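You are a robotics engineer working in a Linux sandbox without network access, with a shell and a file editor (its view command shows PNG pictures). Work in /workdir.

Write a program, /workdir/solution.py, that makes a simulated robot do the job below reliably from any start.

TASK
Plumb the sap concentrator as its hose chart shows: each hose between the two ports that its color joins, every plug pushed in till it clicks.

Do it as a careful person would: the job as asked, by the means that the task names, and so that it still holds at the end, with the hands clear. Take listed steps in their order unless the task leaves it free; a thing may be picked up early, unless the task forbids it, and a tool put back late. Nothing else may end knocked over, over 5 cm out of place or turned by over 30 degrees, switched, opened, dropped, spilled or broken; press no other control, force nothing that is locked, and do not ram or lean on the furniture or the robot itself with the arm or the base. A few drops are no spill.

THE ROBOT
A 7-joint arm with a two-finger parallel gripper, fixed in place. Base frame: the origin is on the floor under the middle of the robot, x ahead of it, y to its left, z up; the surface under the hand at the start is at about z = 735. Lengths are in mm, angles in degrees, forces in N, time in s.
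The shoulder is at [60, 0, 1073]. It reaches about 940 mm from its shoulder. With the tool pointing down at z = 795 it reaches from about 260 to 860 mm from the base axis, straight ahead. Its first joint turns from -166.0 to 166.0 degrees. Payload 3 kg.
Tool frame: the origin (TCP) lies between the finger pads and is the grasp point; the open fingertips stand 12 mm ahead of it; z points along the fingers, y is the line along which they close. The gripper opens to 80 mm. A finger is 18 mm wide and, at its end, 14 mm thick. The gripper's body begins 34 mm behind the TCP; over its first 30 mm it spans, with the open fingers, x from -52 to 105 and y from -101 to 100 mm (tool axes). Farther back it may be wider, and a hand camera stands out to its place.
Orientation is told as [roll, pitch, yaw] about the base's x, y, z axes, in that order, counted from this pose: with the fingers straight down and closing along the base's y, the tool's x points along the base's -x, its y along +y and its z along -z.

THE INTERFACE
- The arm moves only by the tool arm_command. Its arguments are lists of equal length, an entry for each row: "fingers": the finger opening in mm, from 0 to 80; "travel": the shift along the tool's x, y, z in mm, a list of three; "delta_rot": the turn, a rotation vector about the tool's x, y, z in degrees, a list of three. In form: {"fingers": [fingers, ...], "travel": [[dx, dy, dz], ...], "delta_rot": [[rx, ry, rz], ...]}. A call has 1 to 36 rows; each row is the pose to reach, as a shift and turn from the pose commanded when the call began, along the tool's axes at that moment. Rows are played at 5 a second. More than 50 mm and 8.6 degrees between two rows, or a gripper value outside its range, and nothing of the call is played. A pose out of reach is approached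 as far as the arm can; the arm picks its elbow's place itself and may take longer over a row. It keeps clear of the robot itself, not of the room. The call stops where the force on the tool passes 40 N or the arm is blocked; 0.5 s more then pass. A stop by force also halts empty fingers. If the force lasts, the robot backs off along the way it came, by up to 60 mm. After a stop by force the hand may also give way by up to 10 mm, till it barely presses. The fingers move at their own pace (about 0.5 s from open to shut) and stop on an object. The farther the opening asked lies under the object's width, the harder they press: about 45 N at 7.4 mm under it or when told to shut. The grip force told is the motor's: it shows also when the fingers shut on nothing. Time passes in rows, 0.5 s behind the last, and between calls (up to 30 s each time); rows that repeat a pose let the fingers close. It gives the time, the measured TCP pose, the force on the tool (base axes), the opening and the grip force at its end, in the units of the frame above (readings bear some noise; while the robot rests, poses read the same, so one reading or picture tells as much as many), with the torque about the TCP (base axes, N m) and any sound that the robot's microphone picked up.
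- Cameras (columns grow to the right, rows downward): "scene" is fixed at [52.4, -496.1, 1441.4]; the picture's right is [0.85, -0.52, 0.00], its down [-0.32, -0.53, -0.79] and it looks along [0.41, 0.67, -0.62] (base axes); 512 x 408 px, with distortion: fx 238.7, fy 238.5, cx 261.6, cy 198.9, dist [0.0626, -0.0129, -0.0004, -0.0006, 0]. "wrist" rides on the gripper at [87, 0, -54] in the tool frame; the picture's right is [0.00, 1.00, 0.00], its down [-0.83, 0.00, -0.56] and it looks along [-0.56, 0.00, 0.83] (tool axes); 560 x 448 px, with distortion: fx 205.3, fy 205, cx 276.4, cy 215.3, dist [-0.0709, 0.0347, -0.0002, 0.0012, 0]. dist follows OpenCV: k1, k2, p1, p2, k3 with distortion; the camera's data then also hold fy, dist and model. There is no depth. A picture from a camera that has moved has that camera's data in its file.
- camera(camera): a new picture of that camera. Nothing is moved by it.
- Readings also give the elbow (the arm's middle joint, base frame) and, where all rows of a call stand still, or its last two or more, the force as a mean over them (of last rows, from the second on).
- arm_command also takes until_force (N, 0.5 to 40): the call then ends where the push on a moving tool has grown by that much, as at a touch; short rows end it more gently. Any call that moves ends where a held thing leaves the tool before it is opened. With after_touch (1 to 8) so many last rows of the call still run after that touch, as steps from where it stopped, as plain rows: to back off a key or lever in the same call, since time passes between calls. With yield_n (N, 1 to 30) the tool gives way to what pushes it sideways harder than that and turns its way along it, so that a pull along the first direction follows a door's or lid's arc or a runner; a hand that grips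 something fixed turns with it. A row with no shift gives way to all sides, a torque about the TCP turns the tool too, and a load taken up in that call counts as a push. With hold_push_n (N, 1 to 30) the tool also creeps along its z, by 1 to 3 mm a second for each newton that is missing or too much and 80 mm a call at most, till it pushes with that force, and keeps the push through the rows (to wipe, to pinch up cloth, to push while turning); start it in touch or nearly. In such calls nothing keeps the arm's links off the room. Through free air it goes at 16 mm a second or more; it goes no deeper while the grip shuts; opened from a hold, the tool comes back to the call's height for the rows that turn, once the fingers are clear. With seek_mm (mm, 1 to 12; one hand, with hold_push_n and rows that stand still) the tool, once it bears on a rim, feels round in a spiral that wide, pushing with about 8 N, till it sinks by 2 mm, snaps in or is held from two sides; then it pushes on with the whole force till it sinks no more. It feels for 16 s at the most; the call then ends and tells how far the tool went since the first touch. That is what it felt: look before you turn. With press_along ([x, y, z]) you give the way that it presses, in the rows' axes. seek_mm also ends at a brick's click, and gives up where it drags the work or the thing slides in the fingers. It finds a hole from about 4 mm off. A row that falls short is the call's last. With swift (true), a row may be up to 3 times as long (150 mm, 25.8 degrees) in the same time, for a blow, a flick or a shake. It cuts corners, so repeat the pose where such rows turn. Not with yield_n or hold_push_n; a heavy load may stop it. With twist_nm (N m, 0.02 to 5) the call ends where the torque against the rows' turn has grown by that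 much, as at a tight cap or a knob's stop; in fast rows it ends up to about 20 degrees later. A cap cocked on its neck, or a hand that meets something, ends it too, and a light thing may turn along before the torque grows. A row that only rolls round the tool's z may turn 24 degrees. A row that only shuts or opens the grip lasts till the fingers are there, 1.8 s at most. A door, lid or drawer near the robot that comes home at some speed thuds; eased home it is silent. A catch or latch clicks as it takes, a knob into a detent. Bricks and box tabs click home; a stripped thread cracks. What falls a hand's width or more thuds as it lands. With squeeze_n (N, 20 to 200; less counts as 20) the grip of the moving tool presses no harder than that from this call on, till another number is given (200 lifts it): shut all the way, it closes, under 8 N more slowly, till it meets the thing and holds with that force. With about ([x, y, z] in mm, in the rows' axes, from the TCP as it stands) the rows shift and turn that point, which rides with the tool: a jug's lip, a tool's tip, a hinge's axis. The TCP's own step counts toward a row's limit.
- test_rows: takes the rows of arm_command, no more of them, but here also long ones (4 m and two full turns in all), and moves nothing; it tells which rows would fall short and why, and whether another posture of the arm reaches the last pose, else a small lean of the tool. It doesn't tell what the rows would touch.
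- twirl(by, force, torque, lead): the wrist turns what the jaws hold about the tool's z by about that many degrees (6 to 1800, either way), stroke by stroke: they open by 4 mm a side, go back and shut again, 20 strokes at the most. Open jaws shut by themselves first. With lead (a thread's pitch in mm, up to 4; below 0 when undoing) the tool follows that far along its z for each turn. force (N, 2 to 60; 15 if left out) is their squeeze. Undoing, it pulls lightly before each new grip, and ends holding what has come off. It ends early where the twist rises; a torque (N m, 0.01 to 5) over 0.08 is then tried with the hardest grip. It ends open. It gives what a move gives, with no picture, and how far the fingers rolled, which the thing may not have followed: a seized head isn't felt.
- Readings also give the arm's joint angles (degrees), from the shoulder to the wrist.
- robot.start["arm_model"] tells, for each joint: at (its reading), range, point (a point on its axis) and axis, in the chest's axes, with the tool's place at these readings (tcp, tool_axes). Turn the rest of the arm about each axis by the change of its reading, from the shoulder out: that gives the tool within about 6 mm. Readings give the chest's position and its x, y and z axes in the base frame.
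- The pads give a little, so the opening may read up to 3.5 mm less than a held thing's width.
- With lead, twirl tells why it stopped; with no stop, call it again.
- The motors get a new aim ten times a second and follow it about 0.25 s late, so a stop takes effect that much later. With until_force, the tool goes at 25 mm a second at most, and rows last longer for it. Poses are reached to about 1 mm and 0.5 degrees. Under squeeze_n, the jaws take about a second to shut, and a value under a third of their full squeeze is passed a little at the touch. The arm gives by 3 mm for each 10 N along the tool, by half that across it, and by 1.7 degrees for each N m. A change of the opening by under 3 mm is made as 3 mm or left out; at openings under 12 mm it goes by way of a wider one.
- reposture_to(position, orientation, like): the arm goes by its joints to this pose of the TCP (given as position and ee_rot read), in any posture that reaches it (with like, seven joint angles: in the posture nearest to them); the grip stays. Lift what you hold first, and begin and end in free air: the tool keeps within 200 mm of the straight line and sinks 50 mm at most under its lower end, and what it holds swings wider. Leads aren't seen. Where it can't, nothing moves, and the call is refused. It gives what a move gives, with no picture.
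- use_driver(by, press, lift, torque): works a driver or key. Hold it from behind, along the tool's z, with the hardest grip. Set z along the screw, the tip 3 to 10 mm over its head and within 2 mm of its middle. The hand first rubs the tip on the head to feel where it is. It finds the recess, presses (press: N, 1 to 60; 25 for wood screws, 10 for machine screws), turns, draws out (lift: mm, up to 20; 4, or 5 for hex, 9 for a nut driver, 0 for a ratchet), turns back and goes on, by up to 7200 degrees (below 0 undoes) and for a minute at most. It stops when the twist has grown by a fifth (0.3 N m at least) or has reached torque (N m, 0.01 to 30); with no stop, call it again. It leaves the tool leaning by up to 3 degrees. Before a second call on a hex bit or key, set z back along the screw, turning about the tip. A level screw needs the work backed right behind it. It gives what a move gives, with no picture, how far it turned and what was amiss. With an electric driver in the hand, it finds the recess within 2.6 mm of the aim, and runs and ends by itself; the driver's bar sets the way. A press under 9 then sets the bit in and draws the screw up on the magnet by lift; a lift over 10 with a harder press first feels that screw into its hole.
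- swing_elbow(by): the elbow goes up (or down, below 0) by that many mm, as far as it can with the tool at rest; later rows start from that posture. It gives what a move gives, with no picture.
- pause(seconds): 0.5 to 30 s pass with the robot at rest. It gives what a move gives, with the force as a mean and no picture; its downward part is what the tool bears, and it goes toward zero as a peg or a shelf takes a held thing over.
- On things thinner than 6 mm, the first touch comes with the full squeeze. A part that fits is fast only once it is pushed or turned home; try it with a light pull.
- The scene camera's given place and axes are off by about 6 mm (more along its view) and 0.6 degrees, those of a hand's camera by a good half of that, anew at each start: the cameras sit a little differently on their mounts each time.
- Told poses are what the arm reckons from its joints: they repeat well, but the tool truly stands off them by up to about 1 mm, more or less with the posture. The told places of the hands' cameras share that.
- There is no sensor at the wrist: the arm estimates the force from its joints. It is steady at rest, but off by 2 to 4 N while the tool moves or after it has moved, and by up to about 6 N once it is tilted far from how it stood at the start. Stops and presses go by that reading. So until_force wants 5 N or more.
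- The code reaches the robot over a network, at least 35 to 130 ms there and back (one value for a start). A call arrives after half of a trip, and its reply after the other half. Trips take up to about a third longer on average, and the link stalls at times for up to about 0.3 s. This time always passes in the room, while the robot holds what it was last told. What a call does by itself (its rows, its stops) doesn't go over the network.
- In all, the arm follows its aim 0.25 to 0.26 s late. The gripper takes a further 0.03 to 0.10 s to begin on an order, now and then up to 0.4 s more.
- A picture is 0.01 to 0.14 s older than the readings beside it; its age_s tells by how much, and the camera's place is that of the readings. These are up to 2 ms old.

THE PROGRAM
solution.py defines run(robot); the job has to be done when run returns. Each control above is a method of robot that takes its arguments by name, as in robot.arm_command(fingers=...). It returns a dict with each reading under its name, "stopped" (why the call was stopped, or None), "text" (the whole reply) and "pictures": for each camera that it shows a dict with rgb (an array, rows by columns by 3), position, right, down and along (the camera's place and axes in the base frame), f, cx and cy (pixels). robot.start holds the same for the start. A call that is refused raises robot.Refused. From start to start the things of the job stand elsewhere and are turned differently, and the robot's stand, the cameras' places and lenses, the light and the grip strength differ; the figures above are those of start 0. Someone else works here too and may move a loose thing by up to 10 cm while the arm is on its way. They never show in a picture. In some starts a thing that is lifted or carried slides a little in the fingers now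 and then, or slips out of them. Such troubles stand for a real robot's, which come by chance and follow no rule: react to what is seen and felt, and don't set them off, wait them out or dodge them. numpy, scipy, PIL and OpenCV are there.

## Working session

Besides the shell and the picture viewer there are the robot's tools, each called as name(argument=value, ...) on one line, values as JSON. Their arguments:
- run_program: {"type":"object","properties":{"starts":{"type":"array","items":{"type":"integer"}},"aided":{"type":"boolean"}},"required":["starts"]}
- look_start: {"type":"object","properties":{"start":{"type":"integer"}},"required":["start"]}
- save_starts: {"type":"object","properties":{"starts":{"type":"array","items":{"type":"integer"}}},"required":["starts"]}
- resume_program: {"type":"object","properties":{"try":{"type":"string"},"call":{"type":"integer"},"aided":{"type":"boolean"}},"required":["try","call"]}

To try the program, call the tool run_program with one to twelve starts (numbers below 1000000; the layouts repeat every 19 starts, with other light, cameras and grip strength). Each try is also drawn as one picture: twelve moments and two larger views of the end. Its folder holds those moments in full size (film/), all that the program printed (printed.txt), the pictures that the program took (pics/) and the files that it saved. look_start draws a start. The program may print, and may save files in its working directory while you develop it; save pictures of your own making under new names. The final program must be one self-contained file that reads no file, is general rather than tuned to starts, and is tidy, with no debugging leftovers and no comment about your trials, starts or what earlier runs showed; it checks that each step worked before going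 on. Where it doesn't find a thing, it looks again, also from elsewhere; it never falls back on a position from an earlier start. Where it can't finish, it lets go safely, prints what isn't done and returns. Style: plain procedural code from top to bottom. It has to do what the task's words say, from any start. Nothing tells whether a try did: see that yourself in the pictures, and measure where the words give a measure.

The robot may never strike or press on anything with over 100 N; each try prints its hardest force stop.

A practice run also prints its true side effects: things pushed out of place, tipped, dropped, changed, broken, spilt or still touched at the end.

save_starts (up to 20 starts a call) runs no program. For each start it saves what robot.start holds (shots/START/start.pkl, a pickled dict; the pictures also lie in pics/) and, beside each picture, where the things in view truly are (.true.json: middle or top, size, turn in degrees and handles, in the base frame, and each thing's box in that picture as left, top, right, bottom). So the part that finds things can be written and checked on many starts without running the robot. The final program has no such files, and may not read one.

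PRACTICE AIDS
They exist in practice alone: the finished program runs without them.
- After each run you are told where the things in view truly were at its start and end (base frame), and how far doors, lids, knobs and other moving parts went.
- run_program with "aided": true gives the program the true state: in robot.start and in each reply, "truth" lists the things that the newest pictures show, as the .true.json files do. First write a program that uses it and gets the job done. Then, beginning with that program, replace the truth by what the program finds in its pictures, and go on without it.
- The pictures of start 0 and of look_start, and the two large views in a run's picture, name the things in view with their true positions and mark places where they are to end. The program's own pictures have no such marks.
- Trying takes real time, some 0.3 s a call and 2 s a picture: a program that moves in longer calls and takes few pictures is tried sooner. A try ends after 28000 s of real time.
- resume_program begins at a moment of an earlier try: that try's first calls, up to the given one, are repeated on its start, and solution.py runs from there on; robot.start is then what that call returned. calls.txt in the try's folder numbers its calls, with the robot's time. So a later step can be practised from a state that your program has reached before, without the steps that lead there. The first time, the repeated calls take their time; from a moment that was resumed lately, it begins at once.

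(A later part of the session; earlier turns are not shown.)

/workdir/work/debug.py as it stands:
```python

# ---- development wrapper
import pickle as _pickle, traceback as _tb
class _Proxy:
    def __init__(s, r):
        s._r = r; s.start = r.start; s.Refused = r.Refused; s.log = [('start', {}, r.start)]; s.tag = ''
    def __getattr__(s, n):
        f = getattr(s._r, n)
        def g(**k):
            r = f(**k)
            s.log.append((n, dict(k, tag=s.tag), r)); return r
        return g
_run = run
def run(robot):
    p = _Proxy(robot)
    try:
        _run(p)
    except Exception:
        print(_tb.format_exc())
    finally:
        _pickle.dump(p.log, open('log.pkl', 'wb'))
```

run_program(starts=[33,34,35,36,37,38,39,40,41,42,43,44], aided=true)

```text
start 33: the program ran to its end; ended at 978 s after 631 calls; force stops 5, the hardest at 44 N; side effects: none; picture: runs/021_start33/film.png
truly, at the start (base frame, mm): white hose middle [257.0, 545.0, 768.0]; white hose plug middle [224.0, 533.0, 744.0], turned 100.0 degrees; white hose plug middle [318.0, 477.0, 766.0], turned -20.0 degrees; yellow hose middle [443.0, 468.0, 751.0]; yellow hose plug middle [359.0, 435.0, 766.0], turned -45.0 degrees; yellow hose plug middle [410.0, 384.0, 766.0], turned -45.0 degrees; green hose middle [533.0, 378.0, 751.0]; green hose plug middle [450.0, 345.0, 766.0], turned -45.0 degrees; green hose plug middle [501.0, 294.0, 766.0], turned -45.0 degrees; blue hose middle [624.0, 287.0, 751.0]; blue hose plug middle [540.0, 254.0, 766.0], turned -45.0 degrees; blue hose plug middle [591.0, 203.0, 766.0], turned -45.0 degrees; red hose middle [714.0, 197.0, 751.0]; red hose plug middle [631.0, 164.0, 766.0], turned -45.0 degrees; red hose plug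 middle [682.0, 113.0, 766.0], turned -45.0 degrees; hose rest middle [472.0, 316.0, 748.0], turned -45.0 degrees
truly, at the end (base frame, mm): white hose middle [279.0, 434.0, 769.0]; white hose plug middle [247.0, 459.0, 767.0], turned -75.0 degrees; white hose plug middle [326.0, 380.0, 766.0], turned -13.0 degrees; yellow hose middle [356.0, 454.0, 771.0]; yellow hose plug middle [287.0, 418.0, 767.0], turned -7.0 degrees; yellow hose plug middle [369.0, 336.0, 766.0], turned -7.0 degrees; green hose middle [479.0, 333.0, 770.0]; green hose plug middle [407.0, 298.0, 766.0], turned -8.0 degrees; green hose plug middle [489.0, 216.0, 766.0], turned -6.0 degrees; blue hose middle [542.0, 264.0, 772.0]; blue hose plug middle [451.0, 254.0, 766.0], turned -7.0 degrees; blue hose plug middle [571.0, 134.0, 766.0], turned -8.0 degrees; red hose middle [608.0, 207.0, 774.0]; red hose plug middle [527.0, 178.0, 766.0], turned -7.0 degrees; red hose plug middle [615.0, 91.0, 766.0], turned -27.0 degrees; hose rest middle [468.0, 320.0, 748.0], turned -45.0 degrees
35 loose white s0.83 uvh [-330.   40.  -16.] tilt 90 top 55 barb -35 el 13 
88 loose white s0.56 uvh [-236.  -54.   10.] tilt 87 top 94 barb 2 el 37 
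88 plan 156 pinch 70 slant 75 [4. 0. 8.] 24.0 wall (-369, 50, 0) 
188 missed t=303.1 uvh=[-2.004e+02  1.000e-01  4.670e+01] w=16.6 F=[1.7, 0.8, 2.6] stopped in row 3: 
190 held s0.87 [-5.2 -0.1 -0. ] p2 true [-0. -0. -6.] t1 
200 port 1 False d1.9 t=342.1 uvh=[-195.5   -4.5   38.9] w=16.6 F=[1.7, -2.0, 0.1] stopped in row 5: the force o
219 not there 
237 loose yellow s0.45 uvh [-185.  -35.   25.] tilt 8 top -52 barb 105 el 7 
237 plan 9 pinch 7 slant -7 [0. 0. 0.] 21.0 wall None 
252 port 1 False d19.4 t=414.6 uvh=[-198.9   -1.2   21.6] w=16.6 F=[-2.8, -3.7, 5.3] stopped in row 5: the force 
271 not there 
289 loose yellow s0.58 uvh [-203.    4.   12.] tilt 4 top -41 barb 129 el 4 
289 plan 3 pinch 3 slant -4 [0. 0. 0.] 21.0 wall None 
305 port 1 False d18.2 t=491.0 uvh=[-199.3   -0.4   22.8] w=16.6 F=[2.3, -2.6, 5.6] stopped in row 4: the force o
325 pick yellow s0.35 yaw 39 h5 
343 port 1 False d16.3 t=548.6 uvh=[-201.     0.5   24.6] w=16.6 F=[-1.5, -1.3, 8.0] stopped in row 5: the force 
365 loose yellow s0.61 uvh [-204.    4.   11.] tilt 4 top -40 barb 128 el 4 
365 plan 3 pinch 3 slant -4 [0. 0. 0.] 21.0 wall None 
378 port 1 False d19.9 t=606.8 uvh=[-199.5    0.    21. ] w=16.6 F=[-0.8, -1.1, 4.8] stopped in row 4: the force 
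397 pick yellow s0.40 yaw 37 h3 
406 held s0.83 [ 6.7  0.1 -0. ] p4 true [ 7. -1. -2.] t1 
464 snag t=739.7 uvh=[57.7 32.4 84.3] w=0.0 F=[-1.1, 0.5, -0.1] stopped in row 2: the held thing le
496 loose green s0.64 uvh [27. 38. -1.] tilt 20 top -6 barb 114 el 10 
496 plan 30 pinch 29 slant 1 [0. 0. 5.] 21.0 wall None 
527 pick blue s0.72 yaw -0 h11 
534 held s0.35 [ 9.2  0.6 -0. ] p3 true [-1. -1. 12.] t1 
536 missed t=836.6 uvh=[196.7   7.2  52.2] w=15.7 F=[0.6, 0.8, 0.1] stopped in row 2: the force on th
552 pick blue s0.71 yaw -21 h6 
561 held s0.45 [ 4.3  0.2 -0. ] p3 true [-2. -0.  6.] t3 
565 missed t=877.1 uvh=[29.2  3.2 47.1] w=15.9 F=[-0.8, 0.1, 0.1] stopped in row 3: the force on the 
All ten plugs have clicked into their ports.

start 34: the program ran to its end; ended at 398 s after 247 calls; force stops 0; side effects: none; picture: runs/021_start34/film.png
truly, at the start (base frame, mm): white hose middle [404.0, 683.0, 751.0]; white hose plug middle [323.0, 651.0, 766.0], turned -41.0 degrees; white hose plug middle [377.0, 604.0, 766.0], turned -41.0 degrees; yellow hose middle [498.0, 596.0, 750.0]; yellow hose plug middle [419.0, 567.0, 766.0], turned -41.0 degrees; yellow hose plug middle [474.0, 519.0, 766.0], turned -42.0 degrees; green hose middle [592.0, 509.0, 750.0]; green hose plug middle [516.0, 482.0, 766.0], turned -41.0 degrees; green hose plug middle [570.0, 435.0, 766.0], turned -41.0 degrees; blue hose middle [685.0, 422.0, 751.0]; blue hose plug middle [612.0, 398.0, 766.0], turned -41.0 degrees; blue hose plug middle [666.0, 350.0, 766.0], turned -42.0 degrees; red hose middle [785.0, 326.0, 753.0]; red hose plug middle [708.0, 313.0, 766.0], turned -41.0 degrees; red hose plug middle [762.0, 266.0, 766.0], turned -42.0 degrees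; hose rest middle [539.0, 455.0, 748.0], turned -41.0 degrees
truly, at the end (base frame, mm): white hose middle [335.0, 605.0, 765.0]; white hose plug middle [278.0, 568.0, 766.0], turned -7.0 degrees; white hose plug middle [360.0, 486.0, 766.0], turned -7.0 degrees; yellow hose middle [400.0, 552.0, 772.0]; yellow hose plug middle [323.0, 524.0, 766.0], turned -21.0 degrees; yellow hose plug middle [405.0, 442.0, 766.0], turned -15.0 degrees; green hose middle [508.0, 433.0, 770.0]; green hose plug middle [443.0, 404.0, 766.0], turned -7.0 degrees; green hose plug middle [525.0, 322.0, 766.0], turned -7.0 degrees; blue hose middle [566.0, 362.0, 763.0]; blue hose plug middle [486.0, 360.0, 766.0], turned -6.0 degrees; blue hose plug middle [607.0, 240.0, 766.0], turned -6.0 degrees; red hose middle [628.0, 298.0, 758.0]; red hose plug middle [563.0, 284.0, 766.0], turned -6.0 degrees; red hose plug middle [649.0, 198.0, 766.0], turned -6.0 degrees; hose rest middle [536.0, 452.0, 748.0], turned -40.0 degrees
All ten plugs have clicked into their ports.

start 35: the program ran to its end; ended at 443 s after 295 calls; force stops 1, the hardest at 40 N; side effects: none; picture: runs/021_start35/film.png
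truly, at the start (base frame, mm): white hose middle [337.0, 760.0, 750.0]; white hose plug middle [258.0, 739.0, 766.0], turned -47.0 degrees; white hose plug middle [306.0, 686.0, 766.0], turned -48.0 degrees; yellow hose middle [425.0, 667.0, 750.0]; yellow hose plug middle [344.0, 645.0, 766.0], turned -47.0 degrees; yellow hose plug middle [393.0, 592.0, 766.0], turned -48.0 degrees; green hose middle [513.0, 575.0, 751.0]; green hose plug middle [431.0, 551.0, 766.0], turned -47.0 degrees; green hose plug middle [479.0, 498.0, 766.0], turned -48.0 degrees; blue hose middle [601.0, 481.0, 751.0]; blue hose plug middle [517.0, 456.0, 766.0], turned -47.0 degrees; blue hose plug middle [566.0, 403.0, 766.0], turned -47.0 degrees; red hose middle [688.0, 388.0, 751.0]; red hose plug middle [604.0, 362.0, 766.0], turned -47.0 degrees; red hose plug middle [652.0, 309.0, 766.0], turned -47.0 degrees
truly, at the end (base frame, mm): white hose middle [271.0, 670.0, 769.0]; white hose plug middle [208.0, 639.0, 766.0], turned -7.0 degrees; white hose plug middle [290.0, 557.0, 766.0], turned -6.0 degrees; yellow hose middle [316.0, 627.0, 771.0]; yellow hose plug middle [252.0, 595.0, 766.0], turned -7.0 degrees; yellow hose plug middle [334.0, 513.0, 766.0], turned -7.0 degrees; green hose middle [441.0, 508.0, 770.0]; green hose plug middle [372.0, 475.0, 766.0], turned -7.0 degrees; green hose plug middle [454.0, 393.0, 766.0], turned -7.0 degrees; blue hose middle [503.0, 440.0, 771.0]; blue hose plug middle [416.0, 431.0, 766.0], turned -7.0 degrees; blue hose plug middle [536.0, 311.0, 766.0], turned -7.0 degrees; red hose middle [571.0, 382.0, 775.0]; red hose plug middle [492.0, 354.0, 766.0], turned -7.0 degrees; red hose plug middle [580.0, 268.0, 766.0], turned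 -27.0 degrees; hose rest middle [452.0, 520.0, 748.0], turned -48.0 degrees
49 held s0.25 [-1.3 -0.8 -0. ] p-1 true [ 5.  2. 20.] t11 
53 missed t=80.0 uvh=[-1.47e+02  1.00e-01  5.97e+01] w=15.4 F=[0.1, -2.4, -2.2] stopped in row 2: th
55 held s0.45 [ 7.6  3.7 -0. ] p-3 true [6. 3. 0.] t11 
60 missed t=90.9 uvh=[-145.5   12.3   57.2] w=0.0 F=[-1.8, -2.4, 4.0] stopped in row 2: the force on
61 lost 
79 pick white s0.66 yaw 43 h14 
237 pick red s0.59 yaw -4 h11 
247 held s0.49 [ 9.4 -0.5 -0. ] p2 true [-1.  0. 11.] t1 
251 missed t=374.5 uvh=[260.1   8.4  51.9] w=15.7 F=[-0.8, -3.7, -0.1] stopped in row 3: the force on
All ten plugs have clicked into their ports.

start 36: the program ran to its end; ended at 406 s after 251 calls; force stops 0; side effects: none; picture: runs/021_start36/film.png
truly, at the start (base frame, mm): white hose middle [335.0, 753.0, 751.0]; white hose plug middle [256.0, 723.0, 766.0], turned -43.0 degrees; yellow hose middle [427.0, 664.0, 750.0]; yellow hose plug middle [349.0, 635.0, 766.0], turned -43.0 degrees; yellow hose plug middle [402.0, 586.0, 766.0], turned -44.0 degrees; green hose middle [519.0, 575.0, 750.0]; green hose plug middle [442.0, 547.0, 766.0], turned -43.0 degrees; green hose plug middle [495.0, 498.0, 766.0], turned -44.0 degrees; blue hose middle [611.0, 487.0, 750.0]; blue hose plug middle [536.0, 459.0, 766.0], turned -43.0 degrees; blue hose plug middle [588.0, 410.0, 766.0], turned -43.0 degrees; red hose middle [703.0, 397.0, 750.0]; red hose plug middle [629.0, 372.0, 766.0], turned -43.0 degrees; red hose plug middle [681.0, 322.0, 766.0], turned -44.0 degrees
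truly, at the end (base frame, mm): white hose middle [267.0, 675.0, 765.0]; white hose plug middle [208.0, 639.0, 766.0], turned -7.0 degrees; white hose plug middle [290.0, 557.0, 766.0], turned -6.0 degrees; yellow hose middle [322.0, 625.0, 771.0]; yellow hose plug middle [252.0, 595.0, 766.0], turned -7.0 degrees; yellow hose plug middle [335.0, 513.0, 766.0], turned -19.0 degrees; green hose middle [437.0, 507.0, 770.0]; green hose plug middle [372.0, 475.0, 766.0], turned -7.0 degrees; green hose plug middle [454.0, 393.0, 766.0], turned -7.0 degrees; blue hose middle [500.0, 438.0, 769.0]; blue hose plug middle [416.0, 431.0, 766.0], turned -8.0 degrees; blue hose plug middle [536.0, 311.0, 766.0], turned -6.0 degrees; red hose middle [557.0, 382.0, 772.0]; red hose plug middle [492.0, 354.0, 766.0], turned -7.0 degrees; red hose plug middle [578.0, 268.0, 766.0], turned -7.0 degrees; hose rest middle [464.0, 513.0, 748.0], turned -42.0 degrees
65 pick yellow s0.47 yaw 4 h4 
86 pick yellow s0.51 yaw -23 h5 
98 missed t=150.6 uvh=[-204.     1.4   46.2] w=15.9 F=[0.1, 1.7, 2.8] stopped in row 3: the force on
127 pick green s0.61 yaw 68 h7 
135 held s0.56 [ 3.9 -0.6 -0. ] p1 true [-3.  0.  6.] t2 
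139 missed t=221.9 uvh=[82.7  3.  47.8] w=15.9 F=[0.2, 0.7, 1.1] stopped in row 3: the force on the t
176 pick blue s0.66 yaw -37 h5 
185 held s0.59 [ 6.4 -1.1 -0. ] p-1 true [ 1. -0.  5.] t3 
188 missed t=298.4 uvh=[26.4  4.1 46.6] w=15.9 F=[-0.4, -0.5, 3.1] stopped in row 3: the force on the
221 pick red s0.60 yaw -12 h3 
All ten plugs have clicked into their ports.

start 37: the program ran to its end; ended at 12 s after 22 calls; force stops 0; side effects: none; picture: runs/021_start37/film.png
truly, at the start (base frame, mm): white hose middle [629.0, -210.0, 751.0]; white hose plug middle [597.0, -127.0, 766.0], turned -135.0 degrees; white hose plug middle [546.0, -178.0, 766.0], turned -135.0 degrees; yellow hose middle [539.0, -301.0, 751.0]; yellow hose plug middle [506.0, -217.0, 766.0], turned -135.0 degrees; yellow hose plug middle [455.0, -268.0, 766.0], turned -135.0 degrees; green hose middle [448.0, -391.0, 751.0]; green hose plug middle [416.0, -308.0, 766.0], turned -135.0 degrees; green hose plug middle [365.0, -359.0, 766.0], turned -135.0 degrees; blue hose middle [358.0, -482.0, 751.0]; blue hose plug middle [325.0, -399.0, 766.0], turned -135.0 degrees; blue hose plug middle [274.0, -449.0, 766.0], turned -135.0 degrees; red hose middle [207.0, -607.0, 756.0]; red hose plug middle [235.0, -490.0, 766.0], turned -144.0 degrees; red hose plug middle [87.0, -640.0, 745.0], turned -126.0 degrees
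truly, at the end (base frame, mm): white hose middle [629.0, -210.0, 751.0]; white hose plug middle [597.0, -127.0, 766.0], turned -135.0 degrees; white hose plug middle [546.0, -178.0, 766.0], turned -135.0 degrees; yellow hose middle [539.0, -301.0, 751.0]; yellow hose plug middle [506.0, -217.0, 766.0], turned -135.0 degrees; yellow hose plug middle [455.0, -268.0, 766.0], turned -135.0 degrees; green hose middle [448.0, -391.0, 751.0]; green hose plug middle [416.0, -308.0, 766.0], turned -135.0 degrees; green hose plug middle [365.0, -359.0, 766.0], turned -135.0 degrees; blue hose middle [358.0, -482.0, 751.0]; blue hose plug middle [325.0, -399.0, 766.0], turned -135.0 degrees; blue hose plug middle [274.0, -449.0, 766.0], turned -135.0 degrees; red hose middle [207.0, -607.0, 756.0]; red hose plug middle [235.0, -490.0, 766.0], turned -144.0 degrees; red hose plug middle [87.0, -640.0, 745.0], turned -126.0 degrees; hose rest middle [387.0, -330.0, 748.0], turned -135.0 degrees
Not done: the port panel wasn't found.

start 38: the program ran to its end; ended at 393 s after 251 calls; force stops 0; side effects: none; picture: runs/021_start38/film.png
truly, at the start (base frame, mm): white hose middle [353.0, 646.0, 751.0]; white hose plug middle [268.0, 616.0, 766.0], turned -46.0 degrees; white hose plug middle [318.0, 563.0, 766.0], turned -48.0 degrees; yellow hose middle [441.0, 553.0, 751.0]; yellow hose plug middle [357.0, 523.0, 766.0], turned -47.0 degrees; yellow hose plug middle [406.0, 471.0, 766.0], turned -47.0 degrees; green hose middle [529.0, 460.0, 751.0]; green hose plug middle [445.0, 430.0, 766.0], turned -47.0 degrees; green hose plug middle [494.0, 378.0, 766.0], turned -47.0 degrees; blue hose middle [617.0, 367.0, 751.0]; blue hose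 plug middle [533.0, 337.0, 766.0], turned -47.0 degrees; blue hose plug middle [582.0, 285.0, 766.0], turned -47.0 degrees; red hose middle [705.0, 274.0, 751.0]; red hose plug middle [621.0, 244.0, 766.0], turned -47.0 degrees; red hose plug middle [670.0, 192.0, 766.0], turned -47.0 degrees; hose rest middle [466.0, 401.0, 748.0], turned -47.0 degrees
truly, at the end (base frame, mm): white hose middle [315.0, 567.0, 770.0]; white hose plug middle [243.0, 533.0, 766.0], turned -8.0 degrees; white hose plug middle [325.0, 451.0, 766.0], turned -3.0 degrees; yellow hose middle [358.0, 523.0, 772.0]; yellow hose plug middle [287.0, 489.0, 766.0], turned -7.0 degrees; yellow hose plug middle [369.0, 407.0, 766.0], turned -7.0 degrees; green hose middle [481.0, 403.0, 770.0]; green hose plug middle [407.0, 369.0, 766.0], turned -7.0 degrees; green hose plug middle [489.0, 287.0, 766.0], turned -7.0 degrees; blue hose middle [543.0, 334.0, 772.0]; blue hose plug middle [451.0, 325.0, 766.0], turned -8.0 degrees; blue hose plug middle [571.0, 205.0, 766.0], turned -7.0 degrees; red hose middle [605.0, 278.0, 774.0]; red hose plug middle [527.0, 248.0, 766.0], turned -7.0 degrees; red hose plug middle [615.0, 162.0, 766.0], turned -19.0 degrees; hose rest middle [466.0, 401.0, 748.0], turned -47.0 degrees
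96 held s0.73 [ 7.3 -0.6 -0.1] p8 true [ 5.  0. -0.] t4 
168 pick blue s0.66 yaw 59 h6 
175 held s0.42 [ 2.9 -0.5 -0. ] p-0 true [-2.  0.  6.] t3 
179 missed t=287.2 uvh=[199.6   2.3  46.3] w=15.9 F=[-0.2, -0.3, -0.2] stopped in row 3: the force on
214 pick red s0.56 yaw 2 h10 
222 held s0.39 [ 8.  -1.5 -0. ] p4 true [-1. -1. 11.] t3 
226 missed t=357.3 uvh=[133.8   4.8  51.5] w=15.9 F=[0.9, -2.5, -0.5] stopped in row 3: the force on 
All ten plugs have clicked into their ports.

start 39: the program ran to its end; ended at 1107 s after 843 calls; force stops 0; side effects: none; picture: runs/021_start39/film.png
truly, at the start (base frame, mm): white hose middle [238.0, 668.0, 785.0]; yellow hose middle [407.0, 574.0, 751.0]; yellow hose plug middle [324.0, 542.0, 766.0], turned -45.0 degrees; yellow hose plug middle [375.0, 491.0, 766.0], turned -45.0 degrees; green hose middle [498.0, 484.0, 751.0]; green hose plug middle [414.0, 451.0, 766.0], turned -45.0 degrees; green hose plug middle [465.0, 400.0, 766.0], turned -45.0 degrees; blue hose middle [588.0, 393.0, 751.0]; blue hose plug middle [505.0, 361.0, 766.0], turned -45.0 degrees; blue hose plug middle [556.0, 310.0, 766.0], turned -45.0 degrees; red hose middle [679.0, 303.0, 751.0]; red hose plug middle [595.0, 270.0, 766.0], turned -45.0 degrees; red hose plug middle [646.0, 219.0, 766.0], turned -45.0 degrees
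truly, at the end (base frame, mm): white hose middle [234.0, 656.0, 790.0]; white hose plug middle [119.0, 656.0, 759.0], turned 68.0 degrees; white hose plug middle [282.0, 583.0, 766.0], turned -31.0 degrees; yellow hose middle [329.0, 553.0, 790.0]; yellow hose plug middle [252.0, 524.0, 766.0], turned -19.0 degrees; yellow hose plug middle [334.0, 442.0, 766.0], turned -9.0 degrees; green hose middle [445.0, 438.0, 769.0]; green hose plug middle [372.0, 404.0, 766.0], turned -7.0 degrees; green hose plug middle [454.0, 322.0, 766.0], turned -7.0 degrees; blue hose middle [505.0, 370.0, 771.0]; blue hose plug middle [416.0, 361.0, 766.0], turned -7.0 degrees; blue hose plug middle [536.0, 240.0, 766.0], turned -7.0 degrees; red hose middle [572.0, 312.0, 774.0]; red hose plug middle [492.0, 284.0, 766.0], turned -6.0 degrees; red hose plug middle [580.0, 197.0, 766.0], turned -27.0 degrees; hose rest middle [435.0, 423.0, 748.0], turned -45.0 degrees
36 loose white s0.71 uvh [-424.   81.  -18.] tilt 90 top 59 barb -31 el 14 
36 plan 165 pinch 83 slant 79 [4. 0. 8.] 24.0 wall (-369, -10, 0) 
49 upright 0.18 [0.17 0.28 0.19 0.34 0.21 0.2 ] 
86 loose white s0.46 uvh [-228.  -69.   22.] tilt 63 top -24 barb -158 el 53 
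86 plan 89 pinch 46 slant -37 [0. 0. 0.] 21.0 wall (-210, -68, 90) 
91 pinch failed 
125 loose white s0.46 uvh [-247.  -52.   11.] tilt 81 top 151 barb 59 el 16 
125 plan 143 pinch 70 slant 69 [4.   0.   6.75] 24.0 wall (-369, 20, 0) 
129 pinch failed t=179.0 uvh=[-277.9  -41.9   27.4] w=31.5 F=[-0.6, -0.9, 3.5] stopped in row 3: the force 
163 loose white s0.44 uvh [-251.  -62.   12.] tilt 85 top 149 barb 53 el 45 
163 plan 147 pinch 82 slant 97 [4.  0.  5.5] 24.0 wall (-369, -10, 0) 
177 upright 0.17 [0.21 0.2  0.26 0.19 0.19 0.25] 
209 loose white s0.71 uvh [-392.    2.   -1.] tilt 130 top 82 barb 8 el 18 
239 loose white s0.73 uvh [-392.    2.   -0.] tilt 130 top 82 barb 8 el 18 
263 held s0.44 [15.8 -0.8 -0. ] p-5 true [ 1. -1. 18.] t12 
267 missed t=355.3 uvh=[-96.   14.3  57.1] w=15.6 F=[0.8, -1.7, 3.4] stopped in row 2: the force on t
269 held s0.63 [ 7.4 -0.4 -0. ] p4 true [-0. -1.  2.] t13 
371 pick blue s0.58 yaw -17 h4 
383 missed t=550.2 uvh=[26.7  2.5 45.4] w=15.9 F=[-1.0, -2.1, 2.1] stopped in row 3: the force on the
416 pick red s0.52 yaw 3 h11 
425 held s0.53 [ 8.4 -0.9 -0. ] p4 true [-2.  0. 11.] t2 
427 missed t=617.9 uvh=[133.9   5.5  51.6] w=15.8 F=[-1.0, -0.6, 2.9] stopped in row 3: the force on 
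465 loose white s0.70 uvh [-391.    2.   -1.] tilt 130 top 82 barb 8 el 18 
495 loose white s0.72 uvh [-392.    2.   -1.] tilt 129 top 83 barb 8 el 18 
526 loose white s0.71 uvh [-391.    2.   -1.] tilt 130 top 82 barb 9 el 19 
558 loose white s0.68 uvh [-391.    1.   -0.] tilt 130 top 82 barb 8 el 18 
589 loose white s0.72 uvh [-391.    2.   -1.] tilt 129 top 82 barb 8 el 18 
619 loose white s0.71 uvh [-391.    2.   -0.] tilt 130 top 82 barb 9 el 19 
663 loose white s0.72 uvh [-391.    2.   -1.] tilt 129 top 82 barb 8 el 19 
695 loose white s0.73 uvh [-392.    2.   -1.] tilt 130 top 83 barb 9 el 18 
725 loose white s0.74 uvh [-391.    2.   -1.] tilt 129 top 82 barb 8 el 18 
755 loose white s0.69 uvh [-391.    2.   -1.] tilt 130 top 83 barb 8 el 18 
785 loose white s0.67 uvh [-391.    2.   -1.] tilt 129 top 82 barb 8 el 19 
816 loose white s0.72 uvh [-391.    2.   -1.] tilt 130 top 83 barb 8 el 18 
Not done: these hoses aren't plugged in at both ends: white.

start 40: the program ran to its end; ended at 549 s after 332 calls; force stops 0; side effects: none; picture: runs/021_start40/film.png
truly, at the start (base frame, mm): white hose middle [337.0, 624.0, 750.0]; white hose plug middle [258.0, 606.0, 766.0], turned -46.0 degrees; white hose plug middle [308.0, 554.0, 766.0], turned -46.0 degrees; yellow hose middle [427.0, 532.0, 751.0]; yellow hose plug middle [347.0, 514.0, 766.0], turned -46.0 degrees; yellow hose plug middle [397.0, 462.0, 766.0], turned -46.0 degrees; green hose middle [516.0, 441.0, 750.0]; green hose plug middle [436.0, 421.0, 766.0], turned -46.0 degrees; green hose plug middle [485.0, 369.0, 766.0], turned -46.0 degrees; blue hose middle [605.0, 349.0, 750.0]; blue hose plug middle [524.0, 329.0, 766.0], turned -46.0 degrees; blue hose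 plug middle [574.0, 277.0, 766.0], turned -46.0 degrees; red hose middle [694.0, 236.0, 769.0]; red hose plug middle [613.0, 236.0, 766.0], turned -50.0 degrees; red hose plug middle [694.0, 141.0, 745.0], turned -49.0 degrees; hose rest middle [457.0, 392.0, 748.0], turned -46.0 degrees
truly, at the end (base frame, mm): white hose middle [273.0, 524.0, 766.0]; white hose plug middle [208.0, 498.0, 766.0], turned -8.0 degrees; white hose plug middle [290.0, 415.0, 766.0], turned -7.0 degrees; yellow hose middle [317.0, 482.0, 770.0]; yellow hose plug middle [252.0, 454.0, 766.0], turned -8.0 degrees; yellow hose plug middle [334.0, 372.0, 766.0], turned -7.0 degrees; green hose middle [439.0, 362.0, 770.0]; green hose plug middle [372.0, 333.0, 766.0], turned -8.0 degrees; green hose plug middle [454.0, 251.0, 766.0], turned -7.0 degrees; blue hose middle [505.0, 294.0, 771.0]; blue hose plug middle [416.0, 290.0, 766.0], turned -8.0 degrees; blue hose plug middle [536.0, 169.0, 766.0], turned -6.0 degrees; red hose middle [602.0, 217.0, 770.0]; red hose plug middle [496.0, 210.0, 766.0], turned -66.0 degrees; red hose plug middle [578.0, 127.0, 766.0], turned -7.0 degrees; hose rest middle [456.0, 392.0, 748.0], turned -47.0 degrees
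62 pick yellow s0.45 yaw 0 h5 
73 missed t=118.0 uvh=[-202.5    2.2   45.6] w=15.9 F=[1.5, -0.2, -0.2] stopped in row 3: the force 
89 not there 
224 loose red s0.89 uvh [330.  96. -17.] tilt 92 top -94 barb 176 el 11 
280 loose red s0.87 uvh [253. -41.   9.] tilt 90 top -114 barb 156 el 11 
280 plan 107 pinch 69 slant -78 [-4.  0.  8.] 24.0 wall (210, -68, 90) 
All ten plugs have clicked into their ports.

start 41: the program ran to its end; ended at 405 s after 238 calls; force stops 0; side effects: none; picture: runs/021_start41/film.png
truly, at the start (base frame, mm): white hose middle [231.0, 739.0, 769.0]; white hose plug middle [183.0, 741.0, 766.0], turned -54.0 degrees; white hose plug middle [226.0, 683.0, 766.0], turned -53.0 degrees; yellow hose middle [348.0, 662.0, 767.0]; yellow hose plug middle [259.0, 638.0, 766.0], turned -53.0 degrees; yellow hose plug middle [302.0, 580.0, 766.0], turned -54.0 degrees; green hose middle [412.0, 548.0, 750.0]; green hose plug middle [336.0, 535.0, 766.0], turned -53.0 degrees; green hose plug middle [378.0, 477.0, 766.0], turned -54.0 degrees; blue hose middle [495.0, 450.0, 751.0]; blue hose plug middle [412.0, 432.0, 766.0], turned -53.0 degrees; blue hose plug middle [455.0, 374.0, 766.0], turned -53.0 degrees; red hose middle [575.0, 349.0, 751.0]; red hose plug middle [488.0, 329.0, 766.0], turned -53.0 degrees; red hose plug middle [531.0, 271.0, 766.0], turned -53.0 degrees; hose rest middle [353.0, 503.0, 748.0], turned -53.0 degrees
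truly, at the end (base frame, mm): white hose middle [147.0, 608.0, 765.0]; white hose plug middle [102.0, 604.0, 766.0], turned -8.0 degrees; white hose plug middle [184.0, 522.0, 766.0], turned -7.0 degrees; yellow hose middle [213.0, 597.0, 767.0]; yellow hose plug middle [146.0, 560.0, 766.0], turned -8.0 degrees; yellow hose plug middle [228.0, 478.0, 766.0], turned -7.0 degrees; green hose middle [325.0, 468.0, 764.0]; green hose plug middle [266.0, 439.0, 766.0], turned -7.0 degrees; green hose plug middle [348.0, 357.0, 766.0], turned -7.0 degrees; blue hose middle [398.0, 404.0, 771.0]; blue hose plug middle [310.0, 396.0, 766.0], turned -8.0 degrees; blue hose plug middle [430.0, 275.0, 766.0], turned -7.0 degrees; red hose middle [464.0, 349.0, 775.0]; red hose plug middle [386.0, 319.0, 766.0], turned -7.0 degrees; red hose plug middle [474.0, 233.0, 766.0], turned -23.0 degrees; hose rest middle [348.0, 502.0, 748.0], turned -53.0 degrees
128 pick green s0.66 yaw 67 h5 
135 held s0.54 [ 4.  1. -0.] p2 true [-2. -0.  5.] t2 
139 missed t=232.1 uvh=[84.3  3.4 46.4] w=16.0 F=[1.1, 0.9, 0.1] stopped in row 3: the force on the t
All ten plugs have clicked into their ports.

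start 42: the program ran to its end; ended at 536 s after 337 calls; force stops 0; side effects: none; picture: runs/021_start42/film.png
truly, at the start (base frame, mm): white hose middle [353.0, 623.0, 751.0]; white hose plug middle [244.0, 630.0, 745.0], turned -160.0 degrees; white hose plug middle [320.0, 545.0, 766.0], turned -50.0 degrees; yellow hose middle [443.0, 539.0, 751.0]; yellow hose plug middle [359.0, 506.0, 766.0], turned -45.0 degrees; yellow hose plug middle [410.0, 455.0, 766.0], turned -45.0 degrees; green hose middle [533.0, 448.0, 751.0]; green hose plug middle [450.0, 415.0, 766.0], turned -45.0 degrees; green hose plug middle [501.0, 365.0, 766.0], turned -45.0 degrees; blue hose middle [624.0, 358.0, 751.0]; blue hose plug middle [540.0, 325.0, 766.0], turned -45.0 degrees; blue hose plug middle [591.0, 274.0, 766.0], turned -45.0 degrees; red hose middle [714.0, 267.0, 751.0]; red hose plug middle [631.0, 234.0, 766.0], turned -45.0 degrees; red hose plug middle [682.0, 184.0, 766.0], turned -45.0 degrees; hose rest middle [472.0, 387.0, 748.0], turned -45.0 degrees
truly, at the end (base frame, mm): white hose middle [310.0, 568.0, 776.0]; white hose plug middle [243.0, 533.0, 766.0], turned -9.0 degrees; white hose plug middle [325.0, 451.0, 766.0], turned -3.0 degrees; yellow hose middle [357.0, 524.0, 773.0]; yellow hose plug middle [287.0, 489.0, 766.0], turned -7.0 degrees; yellow hose plug middle [369.0, 407.0, 766.0], turned -7.0 degrees; green hose middle [481.0, 403.0, 769.0]; green hose plug middle [407.0, 369.0, 766.0], turned -8.0 degrees; green hose plug middle [489.0, 287.0, 766.0], turned -7.0 degrees; blue hose middle [542.0, 334.0, 771.0]; blue hose plug middle [451.0, 325.0, 766.0], turned -8.0 degrees; blue hose plug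 middle [571.0, 205.0, 766.0], turned -6.0 degrees; red hose middle [608.0, 277.0, 774.0]; red hose plug middle [527.0, 249.0, 766.0], turned -6.0 degrees; red hose plug middle [615.0, 162.0, 766.0], turned -27.0 degrees; hose rest middle [469.0, 389.0, 748.0], turned -45.0 degrees
35 loose white s0.84 uvh [-335.   73.  -14.] tilt 76 top 97 barb 3 el 18 
90 loose white s0.67 uvh [-244.  -45.    8.] tilt 75 top -175 barb 94 el 4 
90 plan 121 pinch 51 slant 51 [4.  0.  5.5] 24.0 wall (-369, 20, 0) 
102 upright 0.43 [0.42 0.45 0.42 0.45 0.43 0.43] 
167 pick yellow s0.49 yaw -8 h3 
190 pick green s0.62 yaw -2 h11 
198 held s0.45 [10.1  0.4 -0.1] p8 true [-1.  1. 12.] t1 
202 missed t=318.5 uvh=[-34.8   6.2  50.9] w=15.6 F=[-2.2, 2.9, 3.8] stopped in row 3: the force on t
256 pick blue s0.67 yaw -20 h15 
264 held s0.28 [12.3  0.2 -0. ] p-0 true [-2.  1. 14.] t2 
266 missed t=417.3 uvh=[24.1 10.3 54.8] w=15.6 F=[-0.4, 3.0, 3.7] stopped in row 2: the force on the 
303 pick red s0.54 yaw 6 h8 
312 held s0.34 [ 3.7 -0.3 -0. ] p3 true [-3. -0.  7.] t3 
314 missed t=499.0 uvh=[137.2   1.2  47.4] w=16.0 F=[0.7, 3.4, 2.3] stopped in row 3: the force on th
All ten plugs have clicked into their ports.

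start 43: the program ran to its end; ended at 614 s after 413 calls; force stops 0; side effects: none; picture: runs/021_start43/film.png
truly, at the start (base frame, mm): white hose middle [281.0, 771.0, 751.0]; white hose plug middle [198.0, 738.0, 766.0], turned -45.0 degrees; white hose plug middle [249.0, 687.0, 766.0], turned -45.0 degrees; yellow hose middle [372.0, 680.0, 751.0]; yellow hose plug middle [288.0, 648.0, 766.0], turned -45.0 degrees; yellow hose plug middle [339.0, 597.0, 766.0], turned -45.0 degrees; green hose middle [462.0, 590.0, 751.0]; green hose plug middle [379.0, 557.0, 766.0], turned -45.0 degrees; green hose plug middle [430.0, 506.0, 766.0], turned -45.0 degrees; blue hose middle [553.0, 499.0, 751.0]; blue hose plug middle [469.0, 467.0, 766.0], turned -45.0 degrees; blue hose plug middle [520.0, 416.0, 766.0], turned -45.0 degrees; red hose middle [627.0, 342.0, 759.0]; red hose plug middle [561.0, 376.0, 766.0], turned -52.0 degrees; red hose plug middle [619.0, 283.0, 743.0], turned 96.0 degrees; hose rest middle [401.0, 528.0, 748.0], turned -45.0 degrees
truly, at the end (base frame, mm): white hose middle [244.0, 709.0, 770.0]; white hose plug middle [172.0, 674.0, 766.0], turned -7.0 degrees; white hose plug middle [254.0, 592.0, 766.0], turned -7.0 degrees; yellow hose middle [285.0, 666.0, 772.0]; yellow hose plug middle [216.0, 631.0, 766.0], turned -7.0 degrees; yellow hose plug middle [298.0, 549.0, 766.0], turned -7.0 degrees; green hose middle [408.0, 546.0, 770.0]; green hose plug middle [336.0, 510.0, 766.0], turned -7.0 degrees; green hose plug middle [419.0, 428.0, 766.0], turned -7.0 degrees; blue hose middle [469.0, 476.0, 773.0]; blue hose plug middle [380.0, 466.0, 766.0], turned -6.0 degrees; blue hose plug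 middle [501.0, 346.0, 766.0], turned -7.0 degrees; red hose middle [494.0, 315.0, 777.0]; red hose plug middle [543.0, 294.0, 766.0], turned -168.0 degrees; red hose plug middle [457.0, 390.0, 766.0], turned -7.0 degrees; hose rest middle [398.0, 531.0, 748.0], turned -45.0 degrees
208 loose red s0.63 uvh [327.  43. -18.] tilt 86 top 37 barb -53 el -2 
223 lost 
256 loose red s0.83 uvh [210.  61.  21.] tilt 21 top 46 barb 87 el -16 
256 plan 21 pinch 16 slant 4 [0. 0. 0.] 21.0 wall None 
303 loose red s0.72 uvh [325.  40. -20.] tilt 87 top 66 barb -24 el -9 
307 pick red s0.72 yaw 38 h12 
322 held s0.40 [17.6 -0.5 -0. ] p1 true [ 1. -0. 20.] t5 
326 missed t=475.9 uvh=[277.8  -8.2  60.9] w=15.3 F=[-1.2, -0.3, -0.8] stopped in row 2: the force on
367 loose red s0.73 uvh [213. -98. -19.] tilt 90 top -74 barb -164 el -8 
367 plan 116 pinch 68 slant -78 [-4.  0.  8.] 24.0 wall (270, -68, 90) 
All ten plugs have clicked into their ports.

start 44: the program ran to its end; ended at 695 s after 486 calls; force stops 0; side effects: none; picture: runs/021_start44/film.png
truly, at the start (base frame, mm): white hose middle [389.0, 685.0, 751.0]; white hose plug middle [300.0, 659.0, 766.0], turned -44.0 degrees; white hose plug middle [353.0, 609.0, 766.0], turned -44.0 degrees; yellow hose middle [482.0, 595.0, 751.0]; yellow hose plug middle [393.0, 571.0, 766.0], turned -44.0 degrees; yellow hose plug middle [445.0, 521.0, 766.0], turned -44.0 degrees; green hose middle [574.0, 506.0, 751.0]; green hose plug middle [486.0, 483.0, 766.0], turned -44.0 degrees; green hose plug middle [538.0, 433.0, 766.0], turned -44.0 degrees; blue hose middle [667.0, 417.0, 751.0]; blue hose plug middle [579.0, 395.0, 766.0], turned -44.0 degrees; blue hose plug middle [631.0, 345.0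, 766.0], turned -44.0 degrees; red hose middle [759.0, 328.0, 751.0]; red hose plug middle [672.0, 306.0, 766.0], turned -43.0 degrees; red hose plug middle [724.0, 257.0, 766.0], turned -44.0 degrees; hose rest middle [509.0, 454.0, 748.0], turned -44.0 degrees
truly, at the end (base frame, mm): white hose middle [350.0, 598.0, 787.0]; white hose plug middle [279.0, 568.0, 766.0], turned -7.0 degrees; white hose plug middle [360.0, 486.0, 766.0], turned -3.0 degrees; yellow hose middle [481.0, 595.0, 751.0]; yellow hose plug middle [393.0, 572.0, 766.0], turned -43.0 degrees; yellow hose plug middle [444.0, 522.0, 766.0], turned -44.0 degrees; green hose middle [525.0, 432.0, 771.0]; green hose plug middle [443.0, 404.0, 766.0], turned -15.0 degrees; green hose plug middle [525.0, 322.0, 766.0], turned -7.0 degrees; blue hose middle [582.0, 365.0, 770.0]; blue hose plug middle [486.0, 360.0, 766.0], turned -7.0 degrees; blue hose plug middle [607.0, 240.0, 766.0], turned -7.0 degrees; red hose middle [645.0, 307.0, 773.0]; red hose plug middle [563.0, 284.0, 766.0], turned -7.0 degrees; red hose plug middle [650.0, 197.0, 766.0], turned -23.0 degrees; hose rest middle [508.0, 455.0, 748.0], turned -44.0 degrees
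56 not there 
70 not there 
84 not there 
98 not there 
112 not there 
128 not there 
250 pick red s0.56 yaw -21 h3 
283 not there 
299 not there 
313 not there 
327 not there 
343 not there 
359 not there 
387 not there 
401 not there 
417 not there 
433 not there 
447 not there 
461 not there 
Not done: these hoses aren't plugged in at both ends: yellow.
```

```bash
cd /workdir; ls work work/src; wc -l work/src/*; cat work/mk.sh
```

```text
work:
a1.py
a10.py
a11.py
a12.py
a13.py
a14.py
a15.py
a16.py
a17.py
a18.py
a2.py
a3.py
a4.py
a5.py
a6.py
a7.py
a8.py
a9.py
bak
base.py
cal.pkl
cal0.pkl
calls.py
debug.py
dev.py
draw.py
e1.py
e10.py
e2.py
e3.py
e4.py
e5.py
e6.py
e7.py
e8.py
e9.py
exp.py
exp2.py
g.png
g2.png
geo.py
grid.py
lie.pkl
logs.py
m0.png
m12.png
m16.png
m4.png
m8.png
mk.sh
mkcal.py
mklie.py
mont.py
sheet.py
shots.py
src
track.py

work/src:
00_head.py
10_motion.py
20_camera.py
30_panel.py
40_plugs.py
50_survey.py
60_hand.py
70_loose.py
80_job.py
   53 work/src/00_head.py
  104 work/src/10_motion.py
   55 work/src/20_camera.py
  101 work/src/30_panel.py
  152 work/src/40_plugs.py
   73 work/src/50_survey.py
  229 work/src/60_hand.py
  214 work/src/70_loose.py
  145 work/src/80_job.py
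 1126 total
#!/bin/bash
cd /workdir; cat work/src/*.py work/dev.py "$@" work/debug.py > solution.py; python3 -c "import ast;ast.parse(open('solution.py').read())"
```

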